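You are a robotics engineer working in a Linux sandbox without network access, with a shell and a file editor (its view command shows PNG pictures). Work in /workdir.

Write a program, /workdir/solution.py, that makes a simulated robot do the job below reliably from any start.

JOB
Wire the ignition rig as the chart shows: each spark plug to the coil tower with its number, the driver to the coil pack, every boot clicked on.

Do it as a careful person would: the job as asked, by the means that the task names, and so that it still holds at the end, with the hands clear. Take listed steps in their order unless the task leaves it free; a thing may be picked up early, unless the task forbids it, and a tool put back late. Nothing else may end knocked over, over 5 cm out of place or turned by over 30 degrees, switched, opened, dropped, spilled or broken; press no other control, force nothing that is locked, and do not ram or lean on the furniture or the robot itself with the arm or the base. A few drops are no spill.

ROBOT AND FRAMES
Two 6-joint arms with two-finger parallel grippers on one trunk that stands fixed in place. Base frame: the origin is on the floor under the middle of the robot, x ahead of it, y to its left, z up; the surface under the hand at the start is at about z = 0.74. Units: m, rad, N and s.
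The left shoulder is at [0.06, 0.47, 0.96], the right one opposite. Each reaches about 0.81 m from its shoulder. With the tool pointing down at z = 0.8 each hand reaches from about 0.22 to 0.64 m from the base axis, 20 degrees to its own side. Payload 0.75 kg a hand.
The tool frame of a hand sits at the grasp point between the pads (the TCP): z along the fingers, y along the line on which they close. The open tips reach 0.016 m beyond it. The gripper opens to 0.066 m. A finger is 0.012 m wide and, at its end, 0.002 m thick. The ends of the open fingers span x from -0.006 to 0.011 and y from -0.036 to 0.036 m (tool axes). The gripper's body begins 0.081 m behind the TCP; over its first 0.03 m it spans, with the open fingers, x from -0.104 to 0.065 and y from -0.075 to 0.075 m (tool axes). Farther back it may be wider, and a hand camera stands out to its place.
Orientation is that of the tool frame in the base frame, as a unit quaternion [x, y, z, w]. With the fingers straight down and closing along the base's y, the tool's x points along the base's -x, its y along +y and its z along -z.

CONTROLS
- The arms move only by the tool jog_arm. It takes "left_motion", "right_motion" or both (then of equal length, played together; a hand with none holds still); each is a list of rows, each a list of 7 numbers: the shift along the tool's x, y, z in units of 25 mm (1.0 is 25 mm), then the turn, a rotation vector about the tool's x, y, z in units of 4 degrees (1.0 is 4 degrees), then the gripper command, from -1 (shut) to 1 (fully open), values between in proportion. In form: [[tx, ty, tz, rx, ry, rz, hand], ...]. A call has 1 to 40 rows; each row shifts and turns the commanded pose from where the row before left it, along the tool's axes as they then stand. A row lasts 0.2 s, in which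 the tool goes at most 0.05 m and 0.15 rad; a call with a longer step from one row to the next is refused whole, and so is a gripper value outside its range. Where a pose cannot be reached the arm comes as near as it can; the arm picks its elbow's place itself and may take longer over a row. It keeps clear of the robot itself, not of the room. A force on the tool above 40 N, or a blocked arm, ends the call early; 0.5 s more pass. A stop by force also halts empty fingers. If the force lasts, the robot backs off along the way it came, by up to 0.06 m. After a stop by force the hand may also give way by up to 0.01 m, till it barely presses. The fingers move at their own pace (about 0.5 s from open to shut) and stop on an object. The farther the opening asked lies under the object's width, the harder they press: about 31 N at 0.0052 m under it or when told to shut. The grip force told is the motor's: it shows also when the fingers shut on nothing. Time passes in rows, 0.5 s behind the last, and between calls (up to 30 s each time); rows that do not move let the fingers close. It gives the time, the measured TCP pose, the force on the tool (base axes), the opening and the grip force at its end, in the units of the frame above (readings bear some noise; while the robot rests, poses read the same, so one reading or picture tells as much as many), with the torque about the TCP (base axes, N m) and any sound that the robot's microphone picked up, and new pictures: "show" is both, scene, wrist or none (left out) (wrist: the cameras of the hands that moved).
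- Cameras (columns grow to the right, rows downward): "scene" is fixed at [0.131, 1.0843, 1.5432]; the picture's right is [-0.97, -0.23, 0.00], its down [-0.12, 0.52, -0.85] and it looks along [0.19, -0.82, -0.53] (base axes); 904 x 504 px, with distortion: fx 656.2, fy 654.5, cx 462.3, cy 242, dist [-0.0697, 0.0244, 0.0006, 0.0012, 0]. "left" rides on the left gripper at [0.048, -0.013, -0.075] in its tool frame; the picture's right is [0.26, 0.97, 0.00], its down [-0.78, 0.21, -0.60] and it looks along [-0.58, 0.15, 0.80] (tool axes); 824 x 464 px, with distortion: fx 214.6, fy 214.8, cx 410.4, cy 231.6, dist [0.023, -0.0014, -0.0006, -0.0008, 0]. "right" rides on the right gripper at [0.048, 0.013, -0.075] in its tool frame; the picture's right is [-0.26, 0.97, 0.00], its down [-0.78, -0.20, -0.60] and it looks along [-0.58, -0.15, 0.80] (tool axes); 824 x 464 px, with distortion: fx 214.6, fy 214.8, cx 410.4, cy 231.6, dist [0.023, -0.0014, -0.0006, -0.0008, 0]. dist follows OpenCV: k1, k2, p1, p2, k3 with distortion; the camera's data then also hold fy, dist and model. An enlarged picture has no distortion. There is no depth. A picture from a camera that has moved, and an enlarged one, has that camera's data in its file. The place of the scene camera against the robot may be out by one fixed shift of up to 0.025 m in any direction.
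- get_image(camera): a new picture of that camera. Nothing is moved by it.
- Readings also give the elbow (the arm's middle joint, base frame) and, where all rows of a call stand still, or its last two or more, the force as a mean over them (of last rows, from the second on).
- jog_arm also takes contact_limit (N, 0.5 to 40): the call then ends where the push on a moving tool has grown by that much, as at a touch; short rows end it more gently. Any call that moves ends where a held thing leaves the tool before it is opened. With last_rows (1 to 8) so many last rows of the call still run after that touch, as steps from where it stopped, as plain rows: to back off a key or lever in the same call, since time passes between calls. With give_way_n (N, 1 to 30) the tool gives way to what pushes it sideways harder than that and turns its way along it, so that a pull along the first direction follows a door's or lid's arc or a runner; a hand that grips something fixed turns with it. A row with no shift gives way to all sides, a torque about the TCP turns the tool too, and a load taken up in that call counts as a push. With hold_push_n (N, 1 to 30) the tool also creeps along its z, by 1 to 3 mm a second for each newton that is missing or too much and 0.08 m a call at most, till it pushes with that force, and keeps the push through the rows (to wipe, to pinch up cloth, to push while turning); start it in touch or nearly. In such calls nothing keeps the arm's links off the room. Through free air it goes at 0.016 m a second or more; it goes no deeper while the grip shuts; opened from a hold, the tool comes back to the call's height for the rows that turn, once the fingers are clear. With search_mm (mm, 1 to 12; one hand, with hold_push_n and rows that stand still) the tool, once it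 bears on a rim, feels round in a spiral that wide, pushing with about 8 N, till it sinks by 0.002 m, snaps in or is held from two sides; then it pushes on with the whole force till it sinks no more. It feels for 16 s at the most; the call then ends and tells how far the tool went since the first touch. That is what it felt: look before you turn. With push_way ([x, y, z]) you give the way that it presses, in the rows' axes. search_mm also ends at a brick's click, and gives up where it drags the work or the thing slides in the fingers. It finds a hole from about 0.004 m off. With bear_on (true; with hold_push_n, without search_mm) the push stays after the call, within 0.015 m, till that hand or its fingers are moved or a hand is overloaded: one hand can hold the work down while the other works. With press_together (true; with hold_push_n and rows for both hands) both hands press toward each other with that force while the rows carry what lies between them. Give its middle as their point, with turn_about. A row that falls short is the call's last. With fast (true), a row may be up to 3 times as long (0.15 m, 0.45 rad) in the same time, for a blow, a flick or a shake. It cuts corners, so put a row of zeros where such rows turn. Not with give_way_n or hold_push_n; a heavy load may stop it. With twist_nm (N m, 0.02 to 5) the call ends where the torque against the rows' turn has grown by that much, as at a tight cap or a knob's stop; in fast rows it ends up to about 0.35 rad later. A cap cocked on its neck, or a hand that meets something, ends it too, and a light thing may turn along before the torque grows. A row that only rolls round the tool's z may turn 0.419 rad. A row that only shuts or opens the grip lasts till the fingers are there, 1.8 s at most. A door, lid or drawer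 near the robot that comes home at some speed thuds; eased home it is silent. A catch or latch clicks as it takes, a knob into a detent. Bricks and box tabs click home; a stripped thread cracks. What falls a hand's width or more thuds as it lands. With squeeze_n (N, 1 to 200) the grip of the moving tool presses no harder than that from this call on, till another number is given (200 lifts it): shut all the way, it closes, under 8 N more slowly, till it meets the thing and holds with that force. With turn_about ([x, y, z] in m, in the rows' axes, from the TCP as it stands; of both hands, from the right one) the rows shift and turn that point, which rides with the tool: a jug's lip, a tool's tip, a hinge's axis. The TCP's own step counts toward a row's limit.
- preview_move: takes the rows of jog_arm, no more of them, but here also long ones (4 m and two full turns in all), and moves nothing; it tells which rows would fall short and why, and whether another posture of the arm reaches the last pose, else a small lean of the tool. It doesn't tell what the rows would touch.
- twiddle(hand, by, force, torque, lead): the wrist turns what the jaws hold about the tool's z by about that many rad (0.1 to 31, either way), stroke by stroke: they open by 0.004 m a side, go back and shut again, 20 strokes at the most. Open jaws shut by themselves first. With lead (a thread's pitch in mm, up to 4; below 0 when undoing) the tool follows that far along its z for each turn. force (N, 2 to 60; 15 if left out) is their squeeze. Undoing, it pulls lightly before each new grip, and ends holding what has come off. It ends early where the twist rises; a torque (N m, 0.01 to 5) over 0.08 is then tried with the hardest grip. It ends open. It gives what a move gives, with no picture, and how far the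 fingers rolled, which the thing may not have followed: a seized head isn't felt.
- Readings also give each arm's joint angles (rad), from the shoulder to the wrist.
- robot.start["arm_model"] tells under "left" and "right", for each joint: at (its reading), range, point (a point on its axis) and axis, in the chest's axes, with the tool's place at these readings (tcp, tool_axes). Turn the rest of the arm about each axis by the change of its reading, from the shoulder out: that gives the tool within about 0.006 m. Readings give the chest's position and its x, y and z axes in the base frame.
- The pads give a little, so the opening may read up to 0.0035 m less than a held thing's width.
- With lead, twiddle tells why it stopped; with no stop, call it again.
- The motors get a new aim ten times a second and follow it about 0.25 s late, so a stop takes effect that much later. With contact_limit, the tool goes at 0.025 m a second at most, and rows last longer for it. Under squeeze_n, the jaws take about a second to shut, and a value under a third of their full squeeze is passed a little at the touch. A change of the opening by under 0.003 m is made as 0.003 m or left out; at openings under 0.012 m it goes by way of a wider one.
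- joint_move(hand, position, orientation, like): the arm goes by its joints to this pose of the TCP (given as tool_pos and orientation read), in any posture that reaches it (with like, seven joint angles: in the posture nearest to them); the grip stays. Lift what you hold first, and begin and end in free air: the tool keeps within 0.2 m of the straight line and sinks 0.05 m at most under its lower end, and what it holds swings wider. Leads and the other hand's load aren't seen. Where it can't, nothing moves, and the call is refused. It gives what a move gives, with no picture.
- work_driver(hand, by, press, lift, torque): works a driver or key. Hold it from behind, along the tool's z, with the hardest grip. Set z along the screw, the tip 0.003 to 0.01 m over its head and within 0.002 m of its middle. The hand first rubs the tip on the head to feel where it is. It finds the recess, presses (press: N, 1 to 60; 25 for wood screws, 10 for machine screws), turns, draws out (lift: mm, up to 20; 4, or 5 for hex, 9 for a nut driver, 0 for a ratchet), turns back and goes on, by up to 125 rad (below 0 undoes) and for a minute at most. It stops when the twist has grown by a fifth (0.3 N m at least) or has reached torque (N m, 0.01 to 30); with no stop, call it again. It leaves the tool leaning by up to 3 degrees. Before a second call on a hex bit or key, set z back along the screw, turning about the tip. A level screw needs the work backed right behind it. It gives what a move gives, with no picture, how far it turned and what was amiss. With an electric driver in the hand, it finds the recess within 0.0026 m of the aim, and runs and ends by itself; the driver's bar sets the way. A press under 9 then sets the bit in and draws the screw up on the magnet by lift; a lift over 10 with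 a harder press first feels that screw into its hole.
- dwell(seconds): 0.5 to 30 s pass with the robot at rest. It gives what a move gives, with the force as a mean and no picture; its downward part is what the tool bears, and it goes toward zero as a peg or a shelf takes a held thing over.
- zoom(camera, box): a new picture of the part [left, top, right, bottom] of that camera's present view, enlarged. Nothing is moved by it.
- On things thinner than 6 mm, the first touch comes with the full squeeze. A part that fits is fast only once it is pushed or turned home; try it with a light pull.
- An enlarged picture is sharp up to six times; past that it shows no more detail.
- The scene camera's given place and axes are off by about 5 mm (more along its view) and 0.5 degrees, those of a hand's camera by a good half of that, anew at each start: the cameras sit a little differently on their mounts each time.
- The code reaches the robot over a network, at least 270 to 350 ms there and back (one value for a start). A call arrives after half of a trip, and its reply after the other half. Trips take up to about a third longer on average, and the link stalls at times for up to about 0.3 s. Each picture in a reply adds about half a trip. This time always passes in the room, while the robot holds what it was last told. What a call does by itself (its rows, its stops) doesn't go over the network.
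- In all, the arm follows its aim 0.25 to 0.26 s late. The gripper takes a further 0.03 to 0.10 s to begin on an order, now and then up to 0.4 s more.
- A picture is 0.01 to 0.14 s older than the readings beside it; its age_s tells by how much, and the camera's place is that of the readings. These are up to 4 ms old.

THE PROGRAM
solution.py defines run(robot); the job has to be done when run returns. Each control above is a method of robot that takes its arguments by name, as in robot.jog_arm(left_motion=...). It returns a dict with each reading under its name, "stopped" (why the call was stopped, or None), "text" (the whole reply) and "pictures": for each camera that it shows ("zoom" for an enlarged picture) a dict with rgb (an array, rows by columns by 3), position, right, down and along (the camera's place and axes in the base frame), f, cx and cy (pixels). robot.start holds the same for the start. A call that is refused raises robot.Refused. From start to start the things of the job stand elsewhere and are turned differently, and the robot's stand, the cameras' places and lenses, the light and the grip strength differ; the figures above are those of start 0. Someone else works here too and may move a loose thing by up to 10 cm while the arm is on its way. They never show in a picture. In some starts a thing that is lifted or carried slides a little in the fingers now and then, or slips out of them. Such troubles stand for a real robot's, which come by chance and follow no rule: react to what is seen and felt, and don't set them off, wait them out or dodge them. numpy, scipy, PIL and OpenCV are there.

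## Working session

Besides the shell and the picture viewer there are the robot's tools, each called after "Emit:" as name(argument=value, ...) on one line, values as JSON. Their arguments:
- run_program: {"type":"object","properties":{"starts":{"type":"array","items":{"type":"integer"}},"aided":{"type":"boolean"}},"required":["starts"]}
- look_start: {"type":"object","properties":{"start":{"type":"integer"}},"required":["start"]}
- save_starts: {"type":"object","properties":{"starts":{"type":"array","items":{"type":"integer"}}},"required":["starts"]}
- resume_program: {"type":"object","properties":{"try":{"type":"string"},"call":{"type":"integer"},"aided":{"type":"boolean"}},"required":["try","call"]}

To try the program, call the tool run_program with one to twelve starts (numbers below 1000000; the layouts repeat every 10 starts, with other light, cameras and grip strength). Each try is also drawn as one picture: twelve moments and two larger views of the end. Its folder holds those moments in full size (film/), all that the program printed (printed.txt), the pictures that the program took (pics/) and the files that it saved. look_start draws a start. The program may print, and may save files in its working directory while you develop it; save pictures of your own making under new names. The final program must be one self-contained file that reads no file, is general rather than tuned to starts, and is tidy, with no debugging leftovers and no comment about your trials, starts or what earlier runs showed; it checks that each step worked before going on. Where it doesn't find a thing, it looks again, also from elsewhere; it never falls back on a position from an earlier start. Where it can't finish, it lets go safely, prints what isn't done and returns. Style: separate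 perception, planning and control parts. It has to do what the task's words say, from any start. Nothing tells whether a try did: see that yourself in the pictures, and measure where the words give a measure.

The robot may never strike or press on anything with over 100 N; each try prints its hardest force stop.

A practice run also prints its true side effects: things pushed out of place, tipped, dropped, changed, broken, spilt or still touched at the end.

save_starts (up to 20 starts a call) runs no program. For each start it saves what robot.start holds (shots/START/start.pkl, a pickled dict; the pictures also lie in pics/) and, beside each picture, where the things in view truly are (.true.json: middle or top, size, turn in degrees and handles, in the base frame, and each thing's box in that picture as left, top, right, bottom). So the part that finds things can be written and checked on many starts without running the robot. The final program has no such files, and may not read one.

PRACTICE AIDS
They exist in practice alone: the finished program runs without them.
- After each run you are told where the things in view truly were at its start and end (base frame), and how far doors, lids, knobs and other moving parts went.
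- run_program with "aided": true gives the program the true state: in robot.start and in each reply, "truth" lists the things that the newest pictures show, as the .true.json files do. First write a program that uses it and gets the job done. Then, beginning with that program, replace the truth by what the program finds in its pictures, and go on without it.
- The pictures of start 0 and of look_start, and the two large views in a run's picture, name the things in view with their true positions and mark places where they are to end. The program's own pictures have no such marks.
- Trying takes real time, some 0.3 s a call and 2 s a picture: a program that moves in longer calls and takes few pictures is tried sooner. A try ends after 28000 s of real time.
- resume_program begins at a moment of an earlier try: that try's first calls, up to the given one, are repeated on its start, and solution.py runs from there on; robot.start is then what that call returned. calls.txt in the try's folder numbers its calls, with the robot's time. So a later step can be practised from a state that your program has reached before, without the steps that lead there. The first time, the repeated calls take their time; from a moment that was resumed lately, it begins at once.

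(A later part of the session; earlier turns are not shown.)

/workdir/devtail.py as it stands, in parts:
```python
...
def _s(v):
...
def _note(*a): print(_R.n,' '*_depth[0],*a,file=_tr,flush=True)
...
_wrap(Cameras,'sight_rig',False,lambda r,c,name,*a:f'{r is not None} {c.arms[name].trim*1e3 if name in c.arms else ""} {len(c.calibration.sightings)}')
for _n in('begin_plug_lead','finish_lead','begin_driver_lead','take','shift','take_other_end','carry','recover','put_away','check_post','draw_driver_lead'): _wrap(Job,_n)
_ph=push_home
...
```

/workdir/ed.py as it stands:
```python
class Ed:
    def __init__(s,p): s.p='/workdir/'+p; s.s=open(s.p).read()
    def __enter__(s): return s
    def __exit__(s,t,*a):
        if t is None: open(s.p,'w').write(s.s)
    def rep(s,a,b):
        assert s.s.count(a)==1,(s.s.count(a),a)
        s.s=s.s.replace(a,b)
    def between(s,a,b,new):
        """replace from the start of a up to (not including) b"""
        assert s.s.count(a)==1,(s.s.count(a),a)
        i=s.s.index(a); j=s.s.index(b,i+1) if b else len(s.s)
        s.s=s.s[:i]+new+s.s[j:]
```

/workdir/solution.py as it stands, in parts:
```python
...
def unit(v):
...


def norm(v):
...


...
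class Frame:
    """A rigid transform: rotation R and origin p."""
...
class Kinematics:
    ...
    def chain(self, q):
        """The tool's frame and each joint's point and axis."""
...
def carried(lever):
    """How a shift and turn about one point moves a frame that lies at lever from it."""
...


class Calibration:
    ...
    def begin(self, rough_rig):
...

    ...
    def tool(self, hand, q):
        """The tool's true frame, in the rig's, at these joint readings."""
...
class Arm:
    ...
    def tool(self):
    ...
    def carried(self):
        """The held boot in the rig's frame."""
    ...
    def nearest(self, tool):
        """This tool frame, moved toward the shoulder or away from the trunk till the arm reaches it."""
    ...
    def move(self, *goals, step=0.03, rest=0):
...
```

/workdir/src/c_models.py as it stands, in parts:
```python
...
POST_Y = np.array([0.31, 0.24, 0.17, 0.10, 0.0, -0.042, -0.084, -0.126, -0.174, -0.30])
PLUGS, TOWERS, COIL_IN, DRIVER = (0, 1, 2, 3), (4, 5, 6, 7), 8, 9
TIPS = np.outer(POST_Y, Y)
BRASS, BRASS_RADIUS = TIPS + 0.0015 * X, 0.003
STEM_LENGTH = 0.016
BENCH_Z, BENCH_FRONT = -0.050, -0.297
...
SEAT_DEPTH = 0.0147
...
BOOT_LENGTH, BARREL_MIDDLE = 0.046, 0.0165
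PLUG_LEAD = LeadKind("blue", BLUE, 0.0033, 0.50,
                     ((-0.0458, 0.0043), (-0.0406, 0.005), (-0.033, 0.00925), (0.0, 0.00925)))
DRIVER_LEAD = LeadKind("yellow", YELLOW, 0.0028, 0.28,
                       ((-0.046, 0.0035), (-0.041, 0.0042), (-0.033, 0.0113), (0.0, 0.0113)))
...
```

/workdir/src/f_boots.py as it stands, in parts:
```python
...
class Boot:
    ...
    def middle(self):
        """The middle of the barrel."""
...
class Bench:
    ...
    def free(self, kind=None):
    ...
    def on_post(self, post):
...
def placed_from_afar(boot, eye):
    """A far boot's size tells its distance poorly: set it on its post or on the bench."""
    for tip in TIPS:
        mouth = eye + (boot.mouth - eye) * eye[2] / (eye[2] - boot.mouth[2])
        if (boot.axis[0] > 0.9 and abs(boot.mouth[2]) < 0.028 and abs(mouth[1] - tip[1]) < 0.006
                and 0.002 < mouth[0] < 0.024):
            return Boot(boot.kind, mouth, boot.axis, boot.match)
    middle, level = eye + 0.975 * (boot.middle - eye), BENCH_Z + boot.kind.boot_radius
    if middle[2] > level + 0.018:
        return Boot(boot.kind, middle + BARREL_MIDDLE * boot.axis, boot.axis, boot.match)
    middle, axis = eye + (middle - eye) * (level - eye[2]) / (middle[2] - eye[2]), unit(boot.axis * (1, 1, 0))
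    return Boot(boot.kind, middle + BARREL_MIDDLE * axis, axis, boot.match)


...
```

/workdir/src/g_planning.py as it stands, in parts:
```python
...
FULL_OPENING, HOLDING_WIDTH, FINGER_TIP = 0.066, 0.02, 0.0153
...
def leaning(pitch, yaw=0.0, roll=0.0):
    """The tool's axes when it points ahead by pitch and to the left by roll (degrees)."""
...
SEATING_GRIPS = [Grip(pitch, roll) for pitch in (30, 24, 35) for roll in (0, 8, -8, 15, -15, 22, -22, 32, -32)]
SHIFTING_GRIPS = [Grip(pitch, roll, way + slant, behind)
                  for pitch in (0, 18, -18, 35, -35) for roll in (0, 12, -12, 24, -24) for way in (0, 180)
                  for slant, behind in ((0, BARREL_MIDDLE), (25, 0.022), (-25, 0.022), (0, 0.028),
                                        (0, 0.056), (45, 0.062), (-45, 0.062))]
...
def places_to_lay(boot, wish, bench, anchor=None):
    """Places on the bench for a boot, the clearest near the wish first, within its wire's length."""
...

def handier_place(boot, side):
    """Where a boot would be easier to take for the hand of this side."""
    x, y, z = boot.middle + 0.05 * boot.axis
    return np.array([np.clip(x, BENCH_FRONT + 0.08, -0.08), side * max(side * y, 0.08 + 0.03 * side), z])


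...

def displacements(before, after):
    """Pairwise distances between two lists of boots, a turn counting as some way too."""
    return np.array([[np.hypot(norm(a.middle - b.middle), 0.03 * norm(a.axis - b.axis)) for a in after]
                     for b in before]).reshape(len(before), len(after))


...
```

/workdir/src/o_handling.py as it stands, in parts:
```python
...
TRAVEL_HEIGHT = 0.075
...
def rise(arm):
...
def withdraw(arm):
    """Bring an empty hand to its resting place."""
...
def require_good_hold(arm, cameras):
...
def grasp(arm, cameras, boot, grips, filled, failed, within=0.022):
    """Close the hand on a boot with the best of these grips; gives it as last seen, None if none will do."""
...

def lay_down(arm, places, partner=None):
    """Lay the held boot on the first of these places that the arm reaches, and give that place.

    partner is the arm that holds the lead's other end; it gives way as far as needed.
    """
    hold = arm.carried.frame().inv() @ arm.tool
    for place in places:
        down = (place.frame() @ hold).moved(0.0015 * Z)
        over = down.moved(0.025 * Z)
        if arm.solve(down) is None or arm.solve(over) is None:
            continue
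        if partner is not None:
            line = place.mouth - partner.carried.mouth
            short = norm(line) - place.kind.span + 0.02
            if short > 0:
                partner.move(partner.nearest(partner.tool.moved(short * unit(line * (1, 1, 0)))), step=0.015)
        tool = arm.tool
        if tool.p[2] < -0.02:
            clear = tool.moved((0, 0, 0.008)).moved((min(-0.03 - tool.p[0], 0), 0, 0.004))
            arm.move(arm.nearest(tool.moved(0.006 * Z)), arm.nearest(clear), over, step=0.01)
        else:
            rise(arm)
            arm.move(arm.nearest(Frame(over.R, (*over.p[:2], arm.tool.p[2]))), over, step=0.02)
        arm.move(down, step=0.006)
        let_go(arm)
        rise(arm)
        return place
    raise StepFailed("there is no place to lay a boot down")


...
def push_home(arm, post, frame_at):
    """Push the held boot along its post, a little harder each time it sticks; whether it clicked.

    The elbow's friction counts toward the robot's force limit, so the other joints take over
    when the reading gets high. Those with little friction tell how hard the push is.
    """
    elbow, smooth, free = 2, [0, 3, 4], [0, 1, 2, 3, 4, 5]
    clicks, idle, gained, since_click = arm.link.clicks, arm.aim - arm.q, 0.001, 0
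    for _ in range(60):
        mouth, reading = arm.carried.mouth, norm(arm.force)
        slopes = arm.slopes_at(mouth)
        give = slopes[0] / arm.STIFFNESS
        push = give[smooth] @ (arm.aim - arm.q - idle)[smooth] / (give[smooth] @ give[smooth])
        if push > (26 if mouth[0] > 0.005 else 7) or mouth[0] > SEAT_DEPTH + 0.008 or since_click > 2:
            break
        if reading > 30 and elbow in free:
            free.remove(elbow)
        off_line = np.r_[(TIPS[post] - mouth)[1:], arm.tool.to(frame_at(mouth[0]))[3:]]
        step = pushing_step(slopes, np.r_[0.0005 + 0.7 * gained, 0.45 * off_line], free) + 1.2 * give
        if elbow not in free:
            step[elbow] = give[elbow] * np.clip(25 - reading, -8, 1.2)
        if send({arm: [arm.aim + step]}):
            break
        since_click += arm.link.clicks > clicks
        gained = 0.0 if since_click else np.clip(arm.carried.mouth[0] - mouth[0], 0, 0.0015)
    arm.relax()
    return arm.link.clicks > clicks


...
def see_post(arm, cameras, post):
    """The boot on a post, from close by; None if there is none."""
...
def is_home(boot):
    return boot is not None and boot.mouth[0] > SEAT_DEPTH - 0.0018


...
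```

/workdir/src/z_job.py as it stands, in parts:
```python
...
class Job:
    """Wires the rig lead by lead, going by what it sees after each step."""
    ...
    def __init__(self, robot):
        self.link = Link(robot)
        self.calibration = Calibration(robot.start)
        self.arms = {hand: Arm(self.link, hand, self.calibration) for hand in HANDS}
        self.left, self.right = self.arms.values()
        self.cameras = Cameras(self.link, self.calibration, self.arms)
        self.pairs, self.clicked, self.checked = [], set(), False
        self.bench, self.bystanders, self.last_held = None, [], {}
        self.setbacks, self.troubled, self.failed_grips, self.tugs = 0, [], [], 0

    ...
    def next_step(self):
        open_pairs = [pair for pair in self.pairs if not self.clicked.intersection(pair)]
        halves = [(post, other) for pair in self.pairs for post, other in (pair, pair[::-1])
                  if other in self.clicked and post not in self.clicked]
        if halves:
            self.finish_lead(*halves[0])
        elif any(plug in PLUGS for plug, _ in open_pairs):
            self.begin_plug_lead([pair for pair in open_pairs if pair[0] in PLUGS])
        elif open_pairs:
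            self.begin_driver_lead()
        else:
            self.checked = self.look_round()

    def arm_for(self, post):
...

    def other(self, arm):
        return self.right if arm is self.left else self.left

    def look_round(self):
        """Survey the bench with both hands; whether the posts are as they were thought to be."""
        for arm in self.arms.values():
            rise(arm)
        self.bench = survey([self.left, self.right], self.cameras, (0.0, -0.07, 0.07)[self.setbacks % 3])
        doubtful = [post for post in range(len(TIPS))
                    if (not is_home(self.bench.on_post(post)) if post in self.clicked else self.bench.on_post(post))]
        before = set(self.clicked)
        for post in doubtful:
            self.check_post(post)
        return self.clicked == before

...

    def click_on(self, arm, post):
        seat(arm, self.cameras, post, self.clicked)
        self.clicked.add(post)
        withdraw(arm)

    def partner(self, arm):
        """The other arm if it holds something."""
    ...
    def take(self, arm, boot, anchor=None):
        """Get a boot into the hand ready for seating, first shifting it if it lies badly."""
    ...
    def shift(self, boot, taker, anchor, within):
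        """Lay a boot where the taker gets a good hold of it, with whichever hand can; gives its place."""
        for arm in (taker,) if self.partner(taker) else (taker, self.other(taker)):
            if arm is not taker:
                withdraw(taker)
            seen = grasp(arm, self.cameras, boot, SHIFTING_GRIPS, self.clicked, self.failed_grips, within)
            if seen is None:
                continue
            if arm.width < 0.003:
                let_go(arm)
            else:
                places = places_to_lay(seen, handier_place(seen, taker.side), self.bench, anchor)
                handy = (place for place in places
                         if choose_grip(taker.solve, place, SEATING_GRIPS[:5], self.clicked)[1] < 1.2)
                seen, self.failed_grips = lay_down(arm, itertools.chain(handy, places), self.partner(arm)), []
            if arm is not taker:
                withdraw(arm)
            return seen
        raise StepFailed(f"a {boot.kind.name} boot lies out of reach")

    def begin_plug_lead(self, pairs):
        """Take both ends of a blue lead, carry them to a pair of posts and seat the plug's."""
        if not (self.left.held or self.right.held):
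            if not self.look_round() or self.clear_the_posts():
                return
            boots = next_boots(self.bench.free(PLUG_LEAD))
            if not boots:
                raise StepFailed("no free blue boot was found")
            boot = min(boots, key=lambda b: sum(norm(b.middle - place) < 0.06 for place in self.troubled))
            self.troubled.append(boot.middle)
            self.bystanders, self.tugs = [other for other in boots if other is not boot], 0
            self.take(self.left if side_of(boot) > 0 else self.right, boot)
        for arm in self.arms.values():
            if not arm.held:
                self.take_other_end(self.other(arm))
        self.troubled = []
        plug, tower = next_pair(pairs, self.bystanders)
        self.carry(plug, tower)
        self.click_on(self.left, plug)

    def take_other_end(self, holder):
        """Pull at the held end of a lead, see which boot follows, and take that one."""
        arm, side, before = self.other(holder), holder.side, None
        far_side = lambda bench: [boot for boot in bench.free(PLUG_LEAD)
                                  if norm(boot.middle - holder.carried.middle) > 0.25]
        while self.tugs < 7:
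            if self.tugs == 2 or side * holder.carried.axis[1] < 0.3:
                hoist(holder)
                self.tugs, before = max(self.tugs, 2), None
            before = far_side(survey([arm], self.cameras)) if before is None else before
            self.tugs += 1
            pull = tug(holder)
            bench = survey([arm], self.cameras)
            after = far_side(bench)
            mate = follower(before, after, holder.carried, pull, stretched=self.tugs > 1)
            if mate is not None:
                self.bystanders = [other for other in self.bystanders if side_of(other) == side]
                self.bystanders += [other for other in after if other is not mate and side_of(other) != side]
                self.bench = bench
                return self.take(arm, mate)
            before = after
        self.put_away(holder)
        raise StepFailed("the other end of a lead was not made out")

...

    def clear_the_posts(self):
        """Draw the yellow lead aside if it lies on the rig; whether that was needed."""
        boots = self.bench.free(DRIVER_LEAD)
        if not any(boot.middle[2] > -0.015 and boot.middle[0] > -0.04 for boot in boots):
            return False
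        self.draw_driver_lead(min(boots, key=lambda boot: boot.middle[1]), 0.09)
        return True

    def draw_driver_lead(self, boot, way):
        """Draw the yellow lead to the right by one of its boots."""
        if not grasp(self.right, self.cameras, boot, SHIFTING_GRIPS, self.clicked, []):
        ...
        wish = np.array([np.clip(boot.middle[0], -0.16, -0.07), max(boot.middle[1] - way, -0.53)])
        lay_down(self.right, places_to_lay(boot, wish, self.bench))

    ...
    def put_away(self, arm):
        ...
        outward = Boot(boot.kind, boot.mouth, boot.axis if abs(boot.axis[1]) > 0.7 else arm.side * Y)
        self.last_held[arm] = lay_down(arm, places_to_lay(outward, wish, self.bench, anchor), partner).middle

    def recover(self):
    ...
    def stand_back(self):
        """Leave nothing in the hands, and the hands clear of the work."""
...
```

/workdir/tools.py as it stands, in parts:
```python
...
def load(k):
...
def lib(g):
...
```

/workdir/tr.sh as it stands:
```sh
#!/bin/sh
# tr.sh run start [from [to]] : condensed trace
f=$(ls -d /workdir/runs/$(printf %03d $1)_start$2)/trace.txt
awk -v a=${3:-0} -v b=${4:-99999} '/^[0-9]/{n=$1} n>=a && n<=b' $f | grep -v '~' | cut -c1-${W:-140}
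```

View /workdir/view/b.jpg

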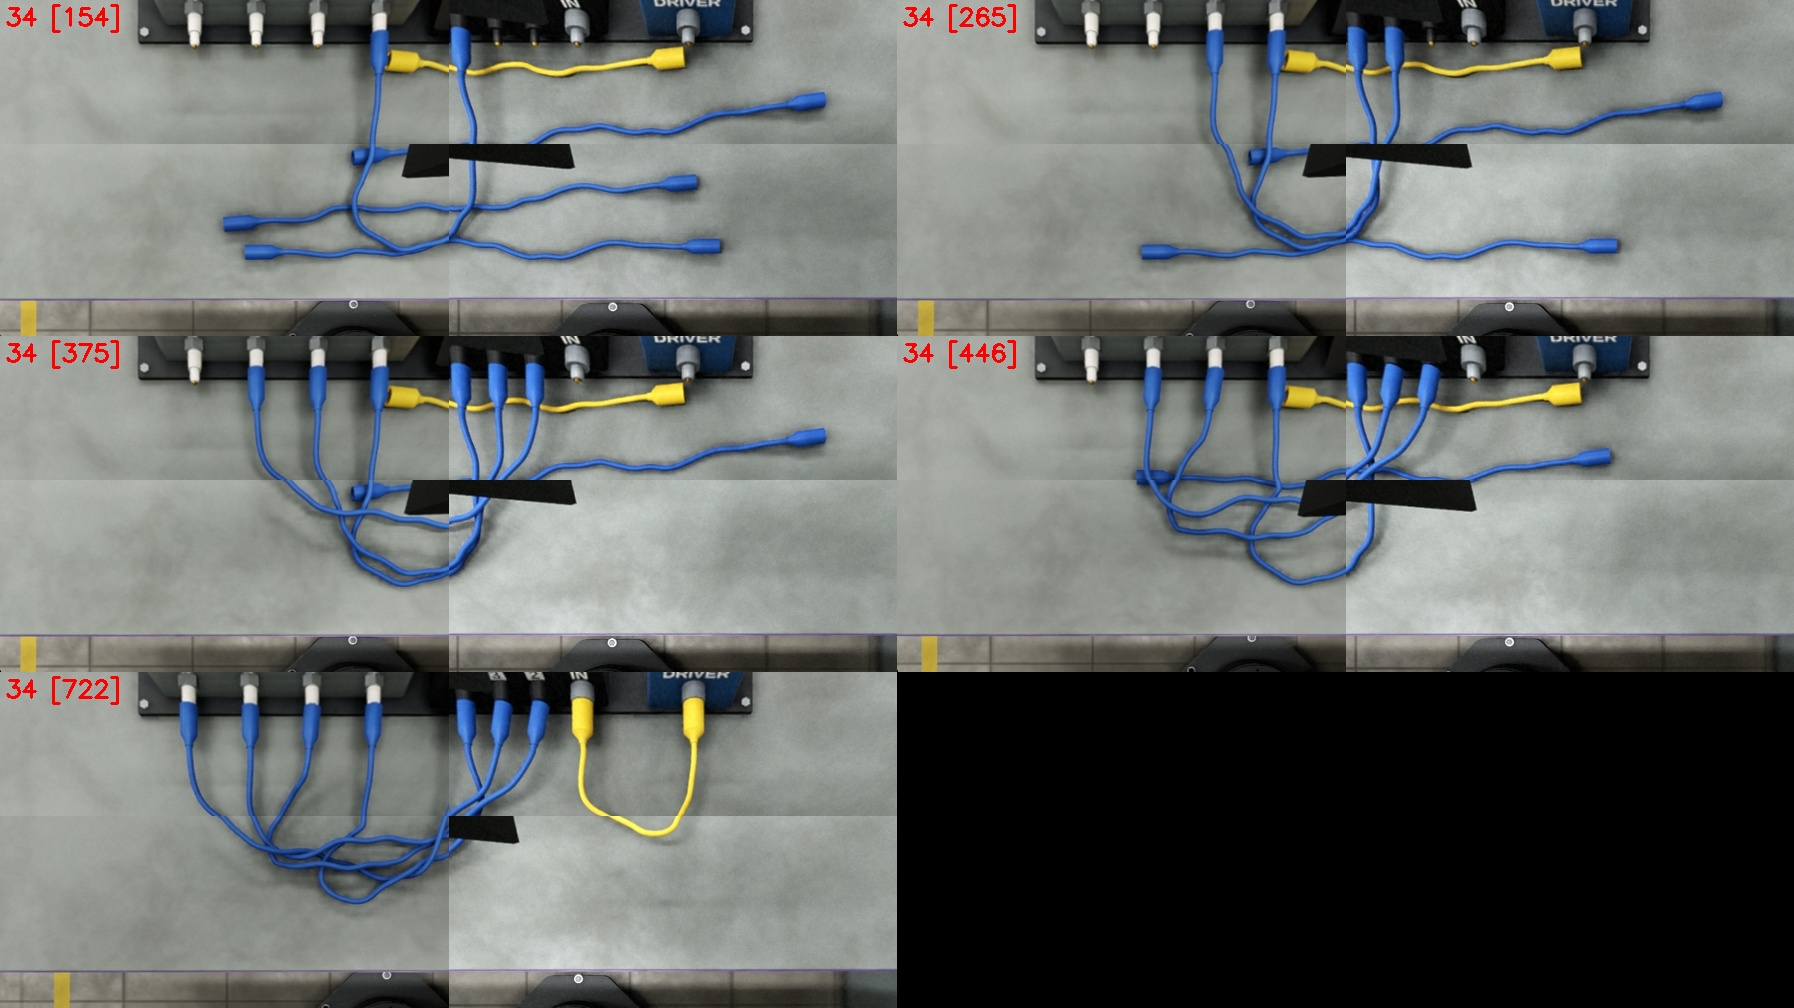

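```bash
cd /workdir
W=130 ./tr.sh 14 37 | grep -v '^          <' | grep -vE 'sight_rig -> True|survey ->|seating_roll|look_at_boot|see_post (left|right)|HEARD|follower \[| grasp (left|right)' | grep -B7 -A6 -E 'FAILED|STOP|NOCLICK|BIGLAG|hoist' | cut -c1-150; python - <<'E'
import re,glob,numpy as np
D=[]
for f in glob.glob('runs/014*/trace.txt'):
    for l in open(f):
        m=re.search(r'see_post -> <(.) \[(.*?)\] \[(.*?)\]',l)
        if m: D.append([float(x) for x in (m[2]+' '+m[3]).split()]+[int(f.split('start')[1][:2]),int(l.split()[0])])
D=np.array(D); print(np.sort(D[:,0])[:25]); t=np.hypot(D[:,4],D[:,5]); print(np.sort(t)[-20:].round(1))
E
```

```text
397     choose_grip -> [None inf]
397    grasp -> None
397    shift <b [ 28.5 188.4 -19.3] [57 -1  0] 0.86> left None 0.0220
397      choose_grip -> [None inf]
397     grasp -> None
398      choose_grip -> [None inf]
398     grasp -> None
398     FAILED a blue boot lies out of reach
398  recover
402  begin_plug_lead [[0 4]]
408   take left <b [-169.7  203.   -40.8] [ 0 57  0] 0.97>
408     choose_grip -> [G(24,0,0.0,16,0) 0.3818]
410     choose_grip -> [G(24,0,0.0,16,0) 0.3644]
417    grasp -> <b [-169.7  203.9  -41.5] [ 0 57 -1] 1.00>
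--
429      choose_grip -> [G(30,0,0.0,16,0) 0.0000]
436     grasp -> <b [-170.6 -351.1  -41.2] [  0 -57   0] 0.89>
437     feel_and_see_held -> True <b [-15.6  -0.1  18.7] [-50   0  27] 0.84> w=0.0178
437   next_pair -> [0 4]
437   carry 0 4
440   seat left 0
442    feel_and_see_held -> True <b [-16.    0.1  11.4] [-57   1   5] 0.89> w=0.0178
442    FAILED the boot slipped in the left hand
442  recover
444   feel_and_see_held -> True <b [-16.    0.1  11.4] [-57   1   5] 0.89> w=0.0178
444   put_away left
444    lay_down left .. right
449    lay_down -> <b [-103.8  329.   -40.8] [-13  56   0] 1.00>
452   feel_and_see_held -> True <b [-15.1  -0.1  17.9] [-50   0  28] 0.90> w=0.0178
452  begin_plug_lead [[0 4]]
452   take_other_end right
452    hoist right
458    tug right
463    follower -> <b [-158.1  233.3  -40.8] [-3 57  0] 0.98>
463    take left <b [-158.1  233.3  -40.8] [-3 57  0] 0.98>
463      choose_grip -> [G(30,0,0.0,16,0) 0.2603]
465      choose_grip -> [G(30,0,0.0,16,0) 0.0122]
473     grasp -> <b [-158.4  233.2  -41.6] [ -1  55 -16] 1.00>
--
484    feel_and_see_held -> True <b [-12.4  -0.1  18.4] [-50   1  29] 0.86> w=0.0172
508    PUSH 0 click steps 17 depth 18.3 push 19 reading 33 off 1.6 after [18.3 -0.4 -0.3]
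513    see_post -> <b [ 15.6 309.7   0.6] [57  0 -1] 0.99>
515  finish_lead 4 0
515   seat right 4
517    feel_and_see_held -> True <b [-15.3  -0.   17.7] [-50   0  27] 0.82> w=0.0178
522    feel_and_see_held -> True <b [-15.5  -0.1  17.8] [-51   0  27] 0.78> w=0.0178
538    send -> STOP [15.8 -0.4  0.5] [0.1 0.3] [-2.5 -2.2  3.9] [0. 0. 0. 0. 0. 0.] -0.4 stopped in row 1 (right hand): the force 
539    PUSH 4 click steps 10 depth 16.0 push 10 reading 31 off 1.6 after [15.7 -0.5  0.7]
544    see_post -> <b [14.7  0.3  1.3] [57  0  0] 0.97>
546  begin_driver_lead
553   draw_driver_lead <y [ -26.3 -230.2  -38.7] [ 17 -55   0] 0.89> 0.3500
553     choose_grip -> [G(0,-12,180,16,0) 0.1391]
555     choose_grip -> [G(0,-12,180,16,0) 0.1417]
[13.1 13.5 13.5 13.5 13.6 13.6 14.3 14.3 14.3 14.4 14.4 14.4 14.5 14.5
 14.5 14.5 14.5 14.5 14.5 14.5 14.6 14.6 14.6 14.6 14.6]
[2.2 2.2 2.2 3.  3.  3.2 3.2 3.2 4.  4.  4.5 4.5 6.3 6.7 7.2 7.8 7.8 7.8
 8.1 9.1]
```

```bash
cd /workdir && grep -B11 -A1 'STOP' runs/014_start30/trace.txt | cut -c1-130; grep -B11 -A1 'STOP' runs/014_start37/trace.txt | cut -c1-130; grep -h PUSH runs/014*/trace.txt | awk '{print $12}' | sort -n | uniq -c | tr '\n' ' '; echo;  grep -h PUSH runs/014*/trace.txt | awk '{print $10}' | sort -n | uniq -c | tr '\n' ' '; ./tr.sh 14 34 152 158 | head -14
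```

```text
443    send -> ~ [ 7.5  0.1 -0.1] [ 0.2 -0.1] [-15.9 -17.8   3.1] [ -9.   -9.8 -17.5  -7.8   3.2  -4. ] 3.0 None
444    send -> ~ [8.1 0.  0.1] [ 0.3 -0. ] [-12.8 -10.4   2.5] [-13.4  -9.  -21.4 -10.7   3.4  -2.7] 4.1 None
445    send -> ~ [ 9.7 -0.2  0.1] [ 0.2 -0.1] [-20.5 -18.4   3.1] [-15.9 -12.1 -16.9 -17.1  -2.    3. ] 5.8 None
446    send -> ~ [10.2 -0.2  0.1] [ 0.1 -0. ] [-19.5 -13.6   4.3] [-21.6 -10.7 -22.7 -17.6  -2.1  -0.9] 6.8 None
447    send -> ~ [11.1 -0.1  0.1] [-0.2  0. ] [-25.2 -20.8   5.2] [-26.1 -13.1 -20.6 -19.6  -6.6  -5.9] 8.1 None
448    send -> ~ [11.4 -0.1  0.1] [-0.1  0. ] [-26.2 -17.8   5.6] [-32.1 -15.1 -14.5 -21.3 -14.2  -7.2] 9.8 None
449    send -> ~ [12.   0.1  0.1] [0. 0.] [-16.2  -4.    5.8] [-36.3 -16.6  -9.7 -25.5 -17.5  -4.8] 11.3 None
450    send -> ~ [14.  -0.2  0.2] [0.1 0. ] [-16.7  -3.7   3.6] [-37.6 -17.6 -10.1 -31.  -15.4  -1.8] 12.2 None
451      HEARD snap
451    send -> ~ [16.  -0.2  0.3] [0.3 0.2] [-18.5  -2.4   4.6] [-41.  -18.5 -11.1 -33.  -15.7   1.9] 13.1 None
452    send -> ~ [16.3 -0.1  0.1] [0.3 0.2] [-22.6  -4.1   6.5] [-45.8 -19.9 -11.4 -34.7 -18.7   2.9] 14.3 None
453    send -> STOP [15.8 -0.4  0.4] [ 0.3 -0. ] [ -6.4 -10.   -0.1] [0. 0. 0. 0. 0. 0.] 0.6 stopped in row 1 (right hand): the fo
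454    PUSH 4 click steps 12 depth 16.3 push 14 reading 33 off 0.6 after [15.8 -0.4  0.4]
522    feel_and_see_held -> True <b [-15.5  -0.1  17.8] [-51   0  27] 0.78> w=0.0178
529    send -> ~ [ 6.1 -0.4  1.5] [-0.   0.1] [-14.6 -13.5   2.7] [ -6.9  -9.  -11.3  -1.5  -6.4  -3.2] 1.5 None
530    send -> ~ [ 7.4 -0.6  1.1] [0.1 0.1] [-15.1 -12.1   3.4] [-10.5  -7.4 -17.2  -2.6  -5.9  -4.1] 2.2 None
531    send -> ~ [ 9.4 -0.4  0.3] [-0.1 -0.1] [-18.8 -15.8   3.1] [-11.5 -10.8 -13.2 -13.3  -8.9   0. ] 4.1 None
532    send -> ~ [10.  -0.2  0.3] [ 0.1 -0.1] [-19.2 -12.    3.9] [-15.3  -7.4 -22.2 -17.8  -6.3   1.5] 5.1 None
533    send -> ~ [11.3 -0.2  0.3] [0. 0.] [-25.5 -17.3   5.1] [-18.9 -10.1 -20.1 -18.8 -10.   -0.1] 6.1 None
534    send -> ~ [11.5 -0.1  0.2] [-0.  0.] [-20.4 -10.3   4.6] [-25.1 -11.6 -15.5 -19.2 -19.7  -2. ] 8.1 None
535    send -> ~ [13.2  0.1  0.3] [0.1 0.2] [-18.1  -9.4   3.6] [-27.3 -13.2 -16.2 -21.2 -17.3  -2.8] 8.5 None
536      HEARD snap
536    send -> ~ [15.9 -0.2  0.4] [0.1 0.5] [-18.4  -7.5   4. ] [-30.  -14.9 -16.8 -20.2 -16.2  -5.6] 8.8 None
537    send -> ~ [16.  -0.1  0.3] [0.1 0.5] [-16.8  -3.    4.9] [-35.  -16.9 -16.  -20.4 -22.1  -7.1] 10.2 None
538    send -> STOP [15.8 -0.4  0.5] [0.1 0.3] [-2.5 -2.2  3.9] [0. 0. 0. 0. 0. 0.] -0.4 stopped in row 1 (right hand): the force 
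539    PUSH 4 click steps 10 depth 16.0 push 10 reading 31 off 1.6 after [15.7 -0.5  0.7]
      2 24       3 27       2 29      14 30      22 31      20 32      15 33      12 34       3 35       5 36       2 37 
      2 9       1 10       7 11       9 12       9 13      12 14      10 15      13 16      12 17       9 18       6 19       6 20       2 21       1 22       1 23 152  begin_plug_lead [[0 4] [1 7] [2 6]]
158   survey -> 
          <b [-200.8  280.6  -40.8] [-5 57  0] 0.96> None
          <b [-234.7  254.1  -40.8] [ 0 57  0] 0.95> None
          <b [-116.7  118.9  -40.8] [-7 57  0] 0.80> None
          <b [ 27.4 118.3 -18.1] [57  1  2] 0.72> None
          <b [14.7 99.4 -0. ] [57  0  3] 0.89> 3
          <y [  5.4  76.8 -38.7] [ 7 57  0] 0.85> None
          <b [ 15.3 -43.    0. ] [57 -2 -3] 0.89> 5
          <y [   8.3 -294.3  -38.7] [  8 -57   0] 0.84> None
          <b [-146.8 -310.2  -40.8] [  5 -57   0] 0.82> None
          <b [-227.  -338.6  -40.8] [  1 -57   0] 0.91> None
          <b [ -44.1 -468.6  -40.8] [  8 -57   0] 0.98> None
158   take left <b [-200.8  280.6  -40.8] [-5 57  0] 0.96>
```

```bash
cd /workdir && python - <<'E'
from ed import Ed
with Ed('src/f_boots.py') as e:
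    e.rep('''    for tip in TIPS:
        mouth = eye + (boot.mouth - eye) * eye[2] / (eye[2] - boot.mouth[2])
        if (boot.axis[0] > 0.9 and abs(boot.mouth[2]) < 0.028 and abs(mouth[1] - tip[1]) < 0.006
                and 0.002 < mouth[0] < 0.024):
            return Boot(boot.kind, mouth, boot.axis, boot.match)
''','''    raised = Boot(boot.kind, eye + (boot.mouth - eye) * eye[2] / (eye[2] - boot.mouth[2]), boot.axis, boot.match)
    if raised.post is not None and raised.mouth[0] < 0.024 and (abs(boot.mouth[2]) < 0.028 or boot.mouth[0] > 0.024):
        return raised
''')
with Ed('src/g_planning.py') as e:
    e.between('def handier_place(','def displacements(','''def handier_place(boot, side, anchored):
    """Where the hand of this side would take a boot more easily; a loose lead gets centred."""
    x, y, z = boot.middle + 0.05 * boot.axis
    out = max(side * (y - RIG_MIDDLE), 0.12 if anchored else 0.28)
    return np.array([np.clip(x, BENCH_FRONT + 0.08, -0.08), RIG_MIDDLE + side * out, z])


def side_of(boot):
    """1 for a boot that is the left hand's to take, -1 for the right hand's."""
    return 1 if boot.middle[1] + 0.15 * boot.axis[1] > RIG_MIDDLE else -1


def room_beside_loop(boot, pair):
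    """How far the hand that takes a boot stays outside the loop of a lead on these posts."""
    x, y, _ = boot.middle
    half = np.ptp(POST_Y[list(pair)]) / 2
    depth = np.sqrt(2 * (PLUG_LEAD.wire_length / np.pi) ** 2 - half ** 2) + 0.04
    half *= np.sqrt(max(1 - (min(x + 0.03, 0) / depth) ** 2, 0))
    needed = np.interp(x, (-0.17, -0.10, -0.03), (0.05, 0.11, 0.13))
    return side_of(boot) * (y - POST_Y[list(pair)].mean()) - half - needed


def crosses_loops(start, end, filled):
    """Whether a way along the bench leads through the loops of the seated blue leads."""
    seated = [POST_Y[post] for post in filled if post < COIL_IN]
    return bool(seated) and min(start[1], end[1]) < max(seated) + 0.03 and max(start[1], end[1]) > min(seated) - 0.03


def next_boots(boots):
    """The boots to begin a lead with: first those that lie across others or where loops will come."""
    surplus = sum(map(side_of, boots))
    order = sorted(boots, key=lambda boot: room_beside_loop(boot, (PLUGS[2], TOWERS[2]))
                   - 0.3 * max(abs(boot.axis[0]) - 0.2, 0))
    if surplus:  # an end is hidden: the outermost boot opposite draws it out
        outermost = max(boots, key=lambda boot: np.sign(surplus) * boot.middle[1])
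        order.sort(key=lambda boot: boot is not outermost)
    return order


def next_pair(pairs, boots):
    """The pair of posts whose loop hinders the boots that are left the least."""
    def hindrance(pair):
        covered = sum(min(max(0.02 - room_beside_loop(boot, pair), 0), 0.12) for boot in boots)
        return covered + 0.02 * np.ptp(POST_Y[list(pair)]) + 0.2 * POST_Y[pair[0]]
    return min(pairs, key=hindrance)


def hemmed_in(boots, pair):
    """The ends of leads that lie so far off centre that the loop on this pair would cover them."""
    return [boot for boot in boots
            if room_beside_loop(boot, pair) < -0.02 and abs(boot.middle[1] - RIG_MIDDLE) < 0.23]


''')
with Ed('src/c_models.py') as e:
    e.rep('''TIPS = np.outer(POST_Y, Y)
''','''TIPS, RIG_MIDDLE = np.outer(POST_Y, Y), 0.04
''')
with Ed('src/o_handling.py') as e:
    e.rep('def lay_down(arm, places, partner=None):','def lay_down(arm, places, filled, partner=None):')
    e.rep('if tool.p[2] < -0.02:','if tool.p[2] < -0.02 and not crosses_loops(tool.p, down.p, filled):')
    e.rep('''        if push > (26 if mouth[0] > 0.005 else 7) or mouth[0] > SEAT_DEPTH + 0.008 or since_click > 2:
            break
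''','''        if (push > (26 if mouth[0] > 0.005 else 7) or since_click > 2
                or mouth[0] > SEAT_DEPTH + (0.0008 if since_click else 0.008)):
            break
''')
    e.rep('''    return boot is not None and boot.mouth[0] > SEAT_DEPTH - 0.0018''','''    return boot is not None and boot.mouth[0] > SEAT_DEPTH - 0.0008 and norm(boot.axis[1:]) < 0.1''')
with Ed('src/z_job.py') as e:
    e.rep('''self.setbacks, self.troubled, self.failed_grips, self.tugs = 0, [], [], 0''','''self.troubled, self.failed_grips = [], []
        self.setbacks = self.tugs = self.tidied = 0''')
    e.rep('''            self.checked = self.look_round()
''','''            self.checked = self.look_round() and self.check_posts(range(len(TIPS)))
''')
    e.between('''        doubtful = [post for post''','''    def click_on(''','''        unseen = [post for post in self.clicked if self.bench.on_post(post) is None]
        moved = [boot.post for boot in self.bench.boots
                 if boot.post is not None and (boot.post not in self.clicked or boot.mouth[0] < SEAT_DEPTH - 0.0018)]
        return self.check_posts(sorted(unseen + moved))

    def check_posts(self, posts):
        """Look at posts from close by, and press on any boot that is not home; whether all was as thought."""
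        unchanged = True
        for arm, group in itertools.groupby(posts, self.arm_for):
            withdraw(self.other(arm))
            for post in group:
                station = Frame(leaning(24, 0, -10 * arm.side), TIPS[post] + (-0.02, 0.01 * arm.side, TRAVEL_HEIGHT))
                arm.opening = FULL_OPENING
                arm.move(arm.nearest(station), rest=1)
                boot = see_post(arm, self.cameras, post)
                if is_home(boot) if post in self.clicked else boot is None:
                    continue
                unchanged = False
                self.clicked.discard(post)
                if boot is not None and grasp(arm, self.cameras, boot, SEATING_GRIPS, self.clicked, []):
                    require_good_hold(arm, self.cameras)
                    self.click_on(arm, post)
            withdraw(arm)
        return unchanged

''')
    e.rep('handier_place(seen, taker.side), self.bench','handier_place(seen, taker.side, anchor is not None), self.bench')
    e.rep('''                seen, self.failed_grips = lay_down(arm, itertools.chain(handy, places), self.partner(arm)), []
''','''                seen = lay_down(arm, itertools.chain(handy, places), self.clicked, self.partner(arm))
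                self.failed_grips = []
''')
    e.rep('''            self.troubled.append(boot.middle)
            self.bystanders, self.tugs = [other for other in boots if other is not boot], 0
            self.take(self.left if side_of(boot) > 0 else self.right, boot)
''','''            self.bystanders, self.tugs = [other for other in boots if other is not boot], 0
            if len(pairs) > 1 and self.make_room(next_pair(pairs, self.bystanders)):
                return
            self.troubled.append(boot.middle)
            self.take(self.arm_near(boot), boot)
''')
    e.rep('''        self.troubled = []
        plug, tower''','''        self.troubled, self.tidied = [], 0
        plug, tower''')
    e.rep('''    def take_other_end(self''','''    def make_room(self, pair):
        """Draw out a boot that the loop on this pair would cover; whether there was one."""
        boots = hemmed_in(self.bystanders, pair)
        if not boots or self.tidied > 2:
            return False
        boot, self.tidied = boots[self.setbacks % len(boots)], self.tidied + 1
        self.shift(boot, self.arm_near(boot), None, 0.022)
        return True

    def take_other_end(self''')
    e.rep('''    def other(self, arm):''','''    def arm_near(self, boot):
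        return self.left if side_of(boot) > 0 else self.right

    def other(self, arm):''')
    e.rep('lay_down(self.right, places_to_lay(boot, wish, self.bench))','lay_down(self.right, places_to_lay(boot, wish, self.bench), self.clicked)')
    e.rep('''        self.last_held[arm] = lay_down(arm, places_to_lay(outward, wish, self.bench, anchor), partner).middle
''','''        places = places_to_lay(outward, wish, self.bench, anchor)
        self.last_held[arm] = lay_down(arm, places, self.clicked, partner).middle
''')
with Ed('devtail.py') as e:
    e.rep("'check_post',","'check_posts',")
E
cat > devtrouble.py <<'E'

# ---- dev: scrambled layouts and forced drops ----
_rng=None; _drops=[0]; _armed=[False]
_rn=read_numbers; _job=[None]
_ji=Job.__init__
def _init(self,robot):
    global _rng
    _ji(self,robot); _job[0]=self
    _rng=np.random.default_rng(int(robot.start['pictures']['scene']['rgb'].sum())%10**9)
Job.__init__=_init
def read_numbers(arms,cameras):
    r=_rn(arms,cameras); j=_job[0]
    for k in range(SCRAMBLE):
        try:
            j.look_round(); boots=j.bench.free(); b=boots[_rng.integers(len(boots))]; arm=j.arm_near(b)
            withdraw(j.other(arm))
            if not grasp(arm,cameras,b,SHIFTING_GRIPS,set(),[]): continue
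            places=[]
            for _ in range(30):
                m=b.middle+_rng.uniform(0,.12)*b.axis+_rng.uniform(-.16,.16)*X; m[2]=BENCH_Z+b.kind.boot_radius+0.007
                if -.275<m[0]<-.035 and abs(m[1])<.47:
                    a=unit((m-b.middle+_rng.uniform(.15,.5)*b.axis)*(1,1,0)); places.append(Boot(b.kind,m+BARREL_MIDDLE*a,a))
            rise(arm); lay_down(arm,places+[b],set())
        except StepFailed:
            with contextlib.suppress(StepFailed): j.stand_back()
    _note('SCRAMBLED'); _armed[0]=True
    return r
_sd=send
def send(aims,rest=0):
    r=_sd(aims,rest)
    for arm in aims:
        if _armed[0] and not r and arm.held and arm.width>.01 and _drops[0]<DROPS and not _push[0] and arm.carried.mouth[2]>-.03 and arm.carried.mouth[0]<-.012 and _rng.random()<DROP_CHANCE:
            _drops[0]+=1; _note('DROP',arm.hand,_s(arm.carried))
            for o in (.035,0.): arm.opening=o; _sd({arm:[]},3)
            return 'the held thing left the tool (forced)'
    return r
E
cat > build.sh <<'E'
#!/bin/sh
# dev build (with tracing): build.sh [setbacks [scramble drops chance]]; "build.sh final" for the clean one
cd /workdir
if [ "$1" = final ]; then cat src/*.py > solution.py; else cat devlog.py src/*.py devtail.py > solution.py; echo "Job.MOST_SETBACKS=${1:-6}" >> solution.py
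if [ -n "$2" ]; then cat devtrouble.py >> solution.py; echo "SCRAMBLE,DROPS,DROP_CHANCE=$2,${3:-0},${4:-0.04}" >> solution.py; fi; fi
python -c "import solution"
E
./build.sh final && cat > t30.py <<'E'
from tools import *
lib(globals())
D=pickle.load(open('layouts.pkl','rb'))
for s,(R,p,vals,bs) in D.items():
    boots=next_boots([Boot(PLUG_LEAD,m,a,x) for k,m,a,x in bs if k=='blue'])
    print(s,next_pair([(0,4),(1,7),(2,6),(3,5)],boots[1:]),' | '.join(f"{b.middle[0]*100:.0f},{b.middle[1]*100:.0f}: "+'/'.join(f'{room_beside_loop(b,p)*100:.0f}' for p in((3,5),(2,6),(1,7))) for b in boots[:5]))
    class Rb: start=load(f'8:{s}')[0][3]
    j=Job(Rb); j.calibration.begin(Frame(R,p)); j.calibration.values=vals; o=[]
    for post in range(10):
        arm=j.arm_for(post); st=Frame(leaning(24, 0, -10 * arm.side), TIPS[post] + (-0.02, 0.01 * arm.side, TRAVEL_HEIGHT)); o.append(int(norm(arm.nearest(st).p-st.p)*1e3))
    print('   ',o)
E
python t30.py
```

```text
0 (3, 5) -6,19: -3/-10/-17 | -8,-19: 4/-0/-4 | -14,-20: 9/6/4 | -6,36: 14/7/1 | -10,36: 16/9/3
    [0, 0, 0, 0, 0, 0, 0, 0, 0, 0]
1 (3, 5) -6,21: -1/-8/-15 | -17,23: 8/3/0 | -14,-18: 7/4/2 | -8,37: 16/9/2 | -24,-22: 16/16/22
    [0, 0, 0, 0, 0, 0, 0, 0, 0, 0]
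3 (3, 5) -8,19: -3/-10/-16 | -5,28: 5/-2/-9 | -19,24: 10/5/6 | -11,-28: 14/10/7 | -18,-22: 14/11/13
    [0, 0, 0, 0, 0, 0, 0, 0, 0, 0]
4 (3, 5) -15,43: 28/22/18 | -10,16: -4/-11/-17 | -20,26: 13/9/12 | -23,24: 12/9/13 | -15,-29: 19/16/15
    [0, 0, 0, 0, 30, 0, 0, 0, 0, 0]
5 (3, 5) -23,-17: 11/11/18 | -7,-26: 11/6/3 | -20,19: 6/1/4 | -4,34: 11/4/-3 | -16,28: 13/8/5
    [0, 0, 0, 0, 0, 0, 0, 0, 0, 0]
6 (3, 5) -4,20: -3/-10/-16 | -21,17: 4/-0/6 | -16,29: 14/9/6 | -25,25: 14/13/14 | -15,-27: 17/14/13
    [0, 0, 0, 0, 15, 0, 0, 0, 0, 0]
7 (3, 5) -1,-13: -4/-8/-12 | -8,27: 5/-2/-8 | -17,19: 5/-1/-3 | -2,-28: 11/7/3 | -25,18: 7/7/7
    [0, 0, 0, 0, 0, 0, 0, 0, 0, 0]
8 (3, 5) -6,14: -8/-15/-22 | -1,-21: 4/-0/-4 | -12,-21: 8/5/2 | -9,34: 13/6/0 | -24,-16: 10/10/16
    [0, 0, 0, 0, 0, 0, 0, 0, 0, 0]
9 (3, 5) -5,31: 9/2/-5 | -11,-24: 10/6/4 | -15,31: 15/9/5 | -15,-25: 15/12/12 | -19,32: 19/14/16
    [0, 0, 0, 0, 0, 0, 0, 0, 0, 0]
```

```bash
cd /workdir && python - <<'E'
from ed import Ed
with Ed('src/z_job.py') as e:
    e.between('    def clear_the_posts(self):','    def draw_driver_lead(','''    def clear_driver_lead(self):
        """Draw the yellow lead aside if it lies on the rig or all where the blue loops will come."""
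        boots = sorted(self.bench.free(DRIVER_LEAD), key=lambda boot: boot.middle[1])
        on_rig = any(boot.middle[2] > -0.015 and boot.middle[0] > -0.04 for boot in boots)
        if self.tidied > 2 or not (on_rig or len(boots) > 1 and boots[0].middle[1] > -0.195):
            return False
        self.tidied += 1
        self.draw_driver_lead(boots[0], max(boots[0].middle[1] + 0.28, 0.09))
        return True

''')
    e.rep('self.clear_the_posts()','self.clear_driver_lead()')
E
./build.sh 12 3 2 0.03
```

```text
(no output)
```

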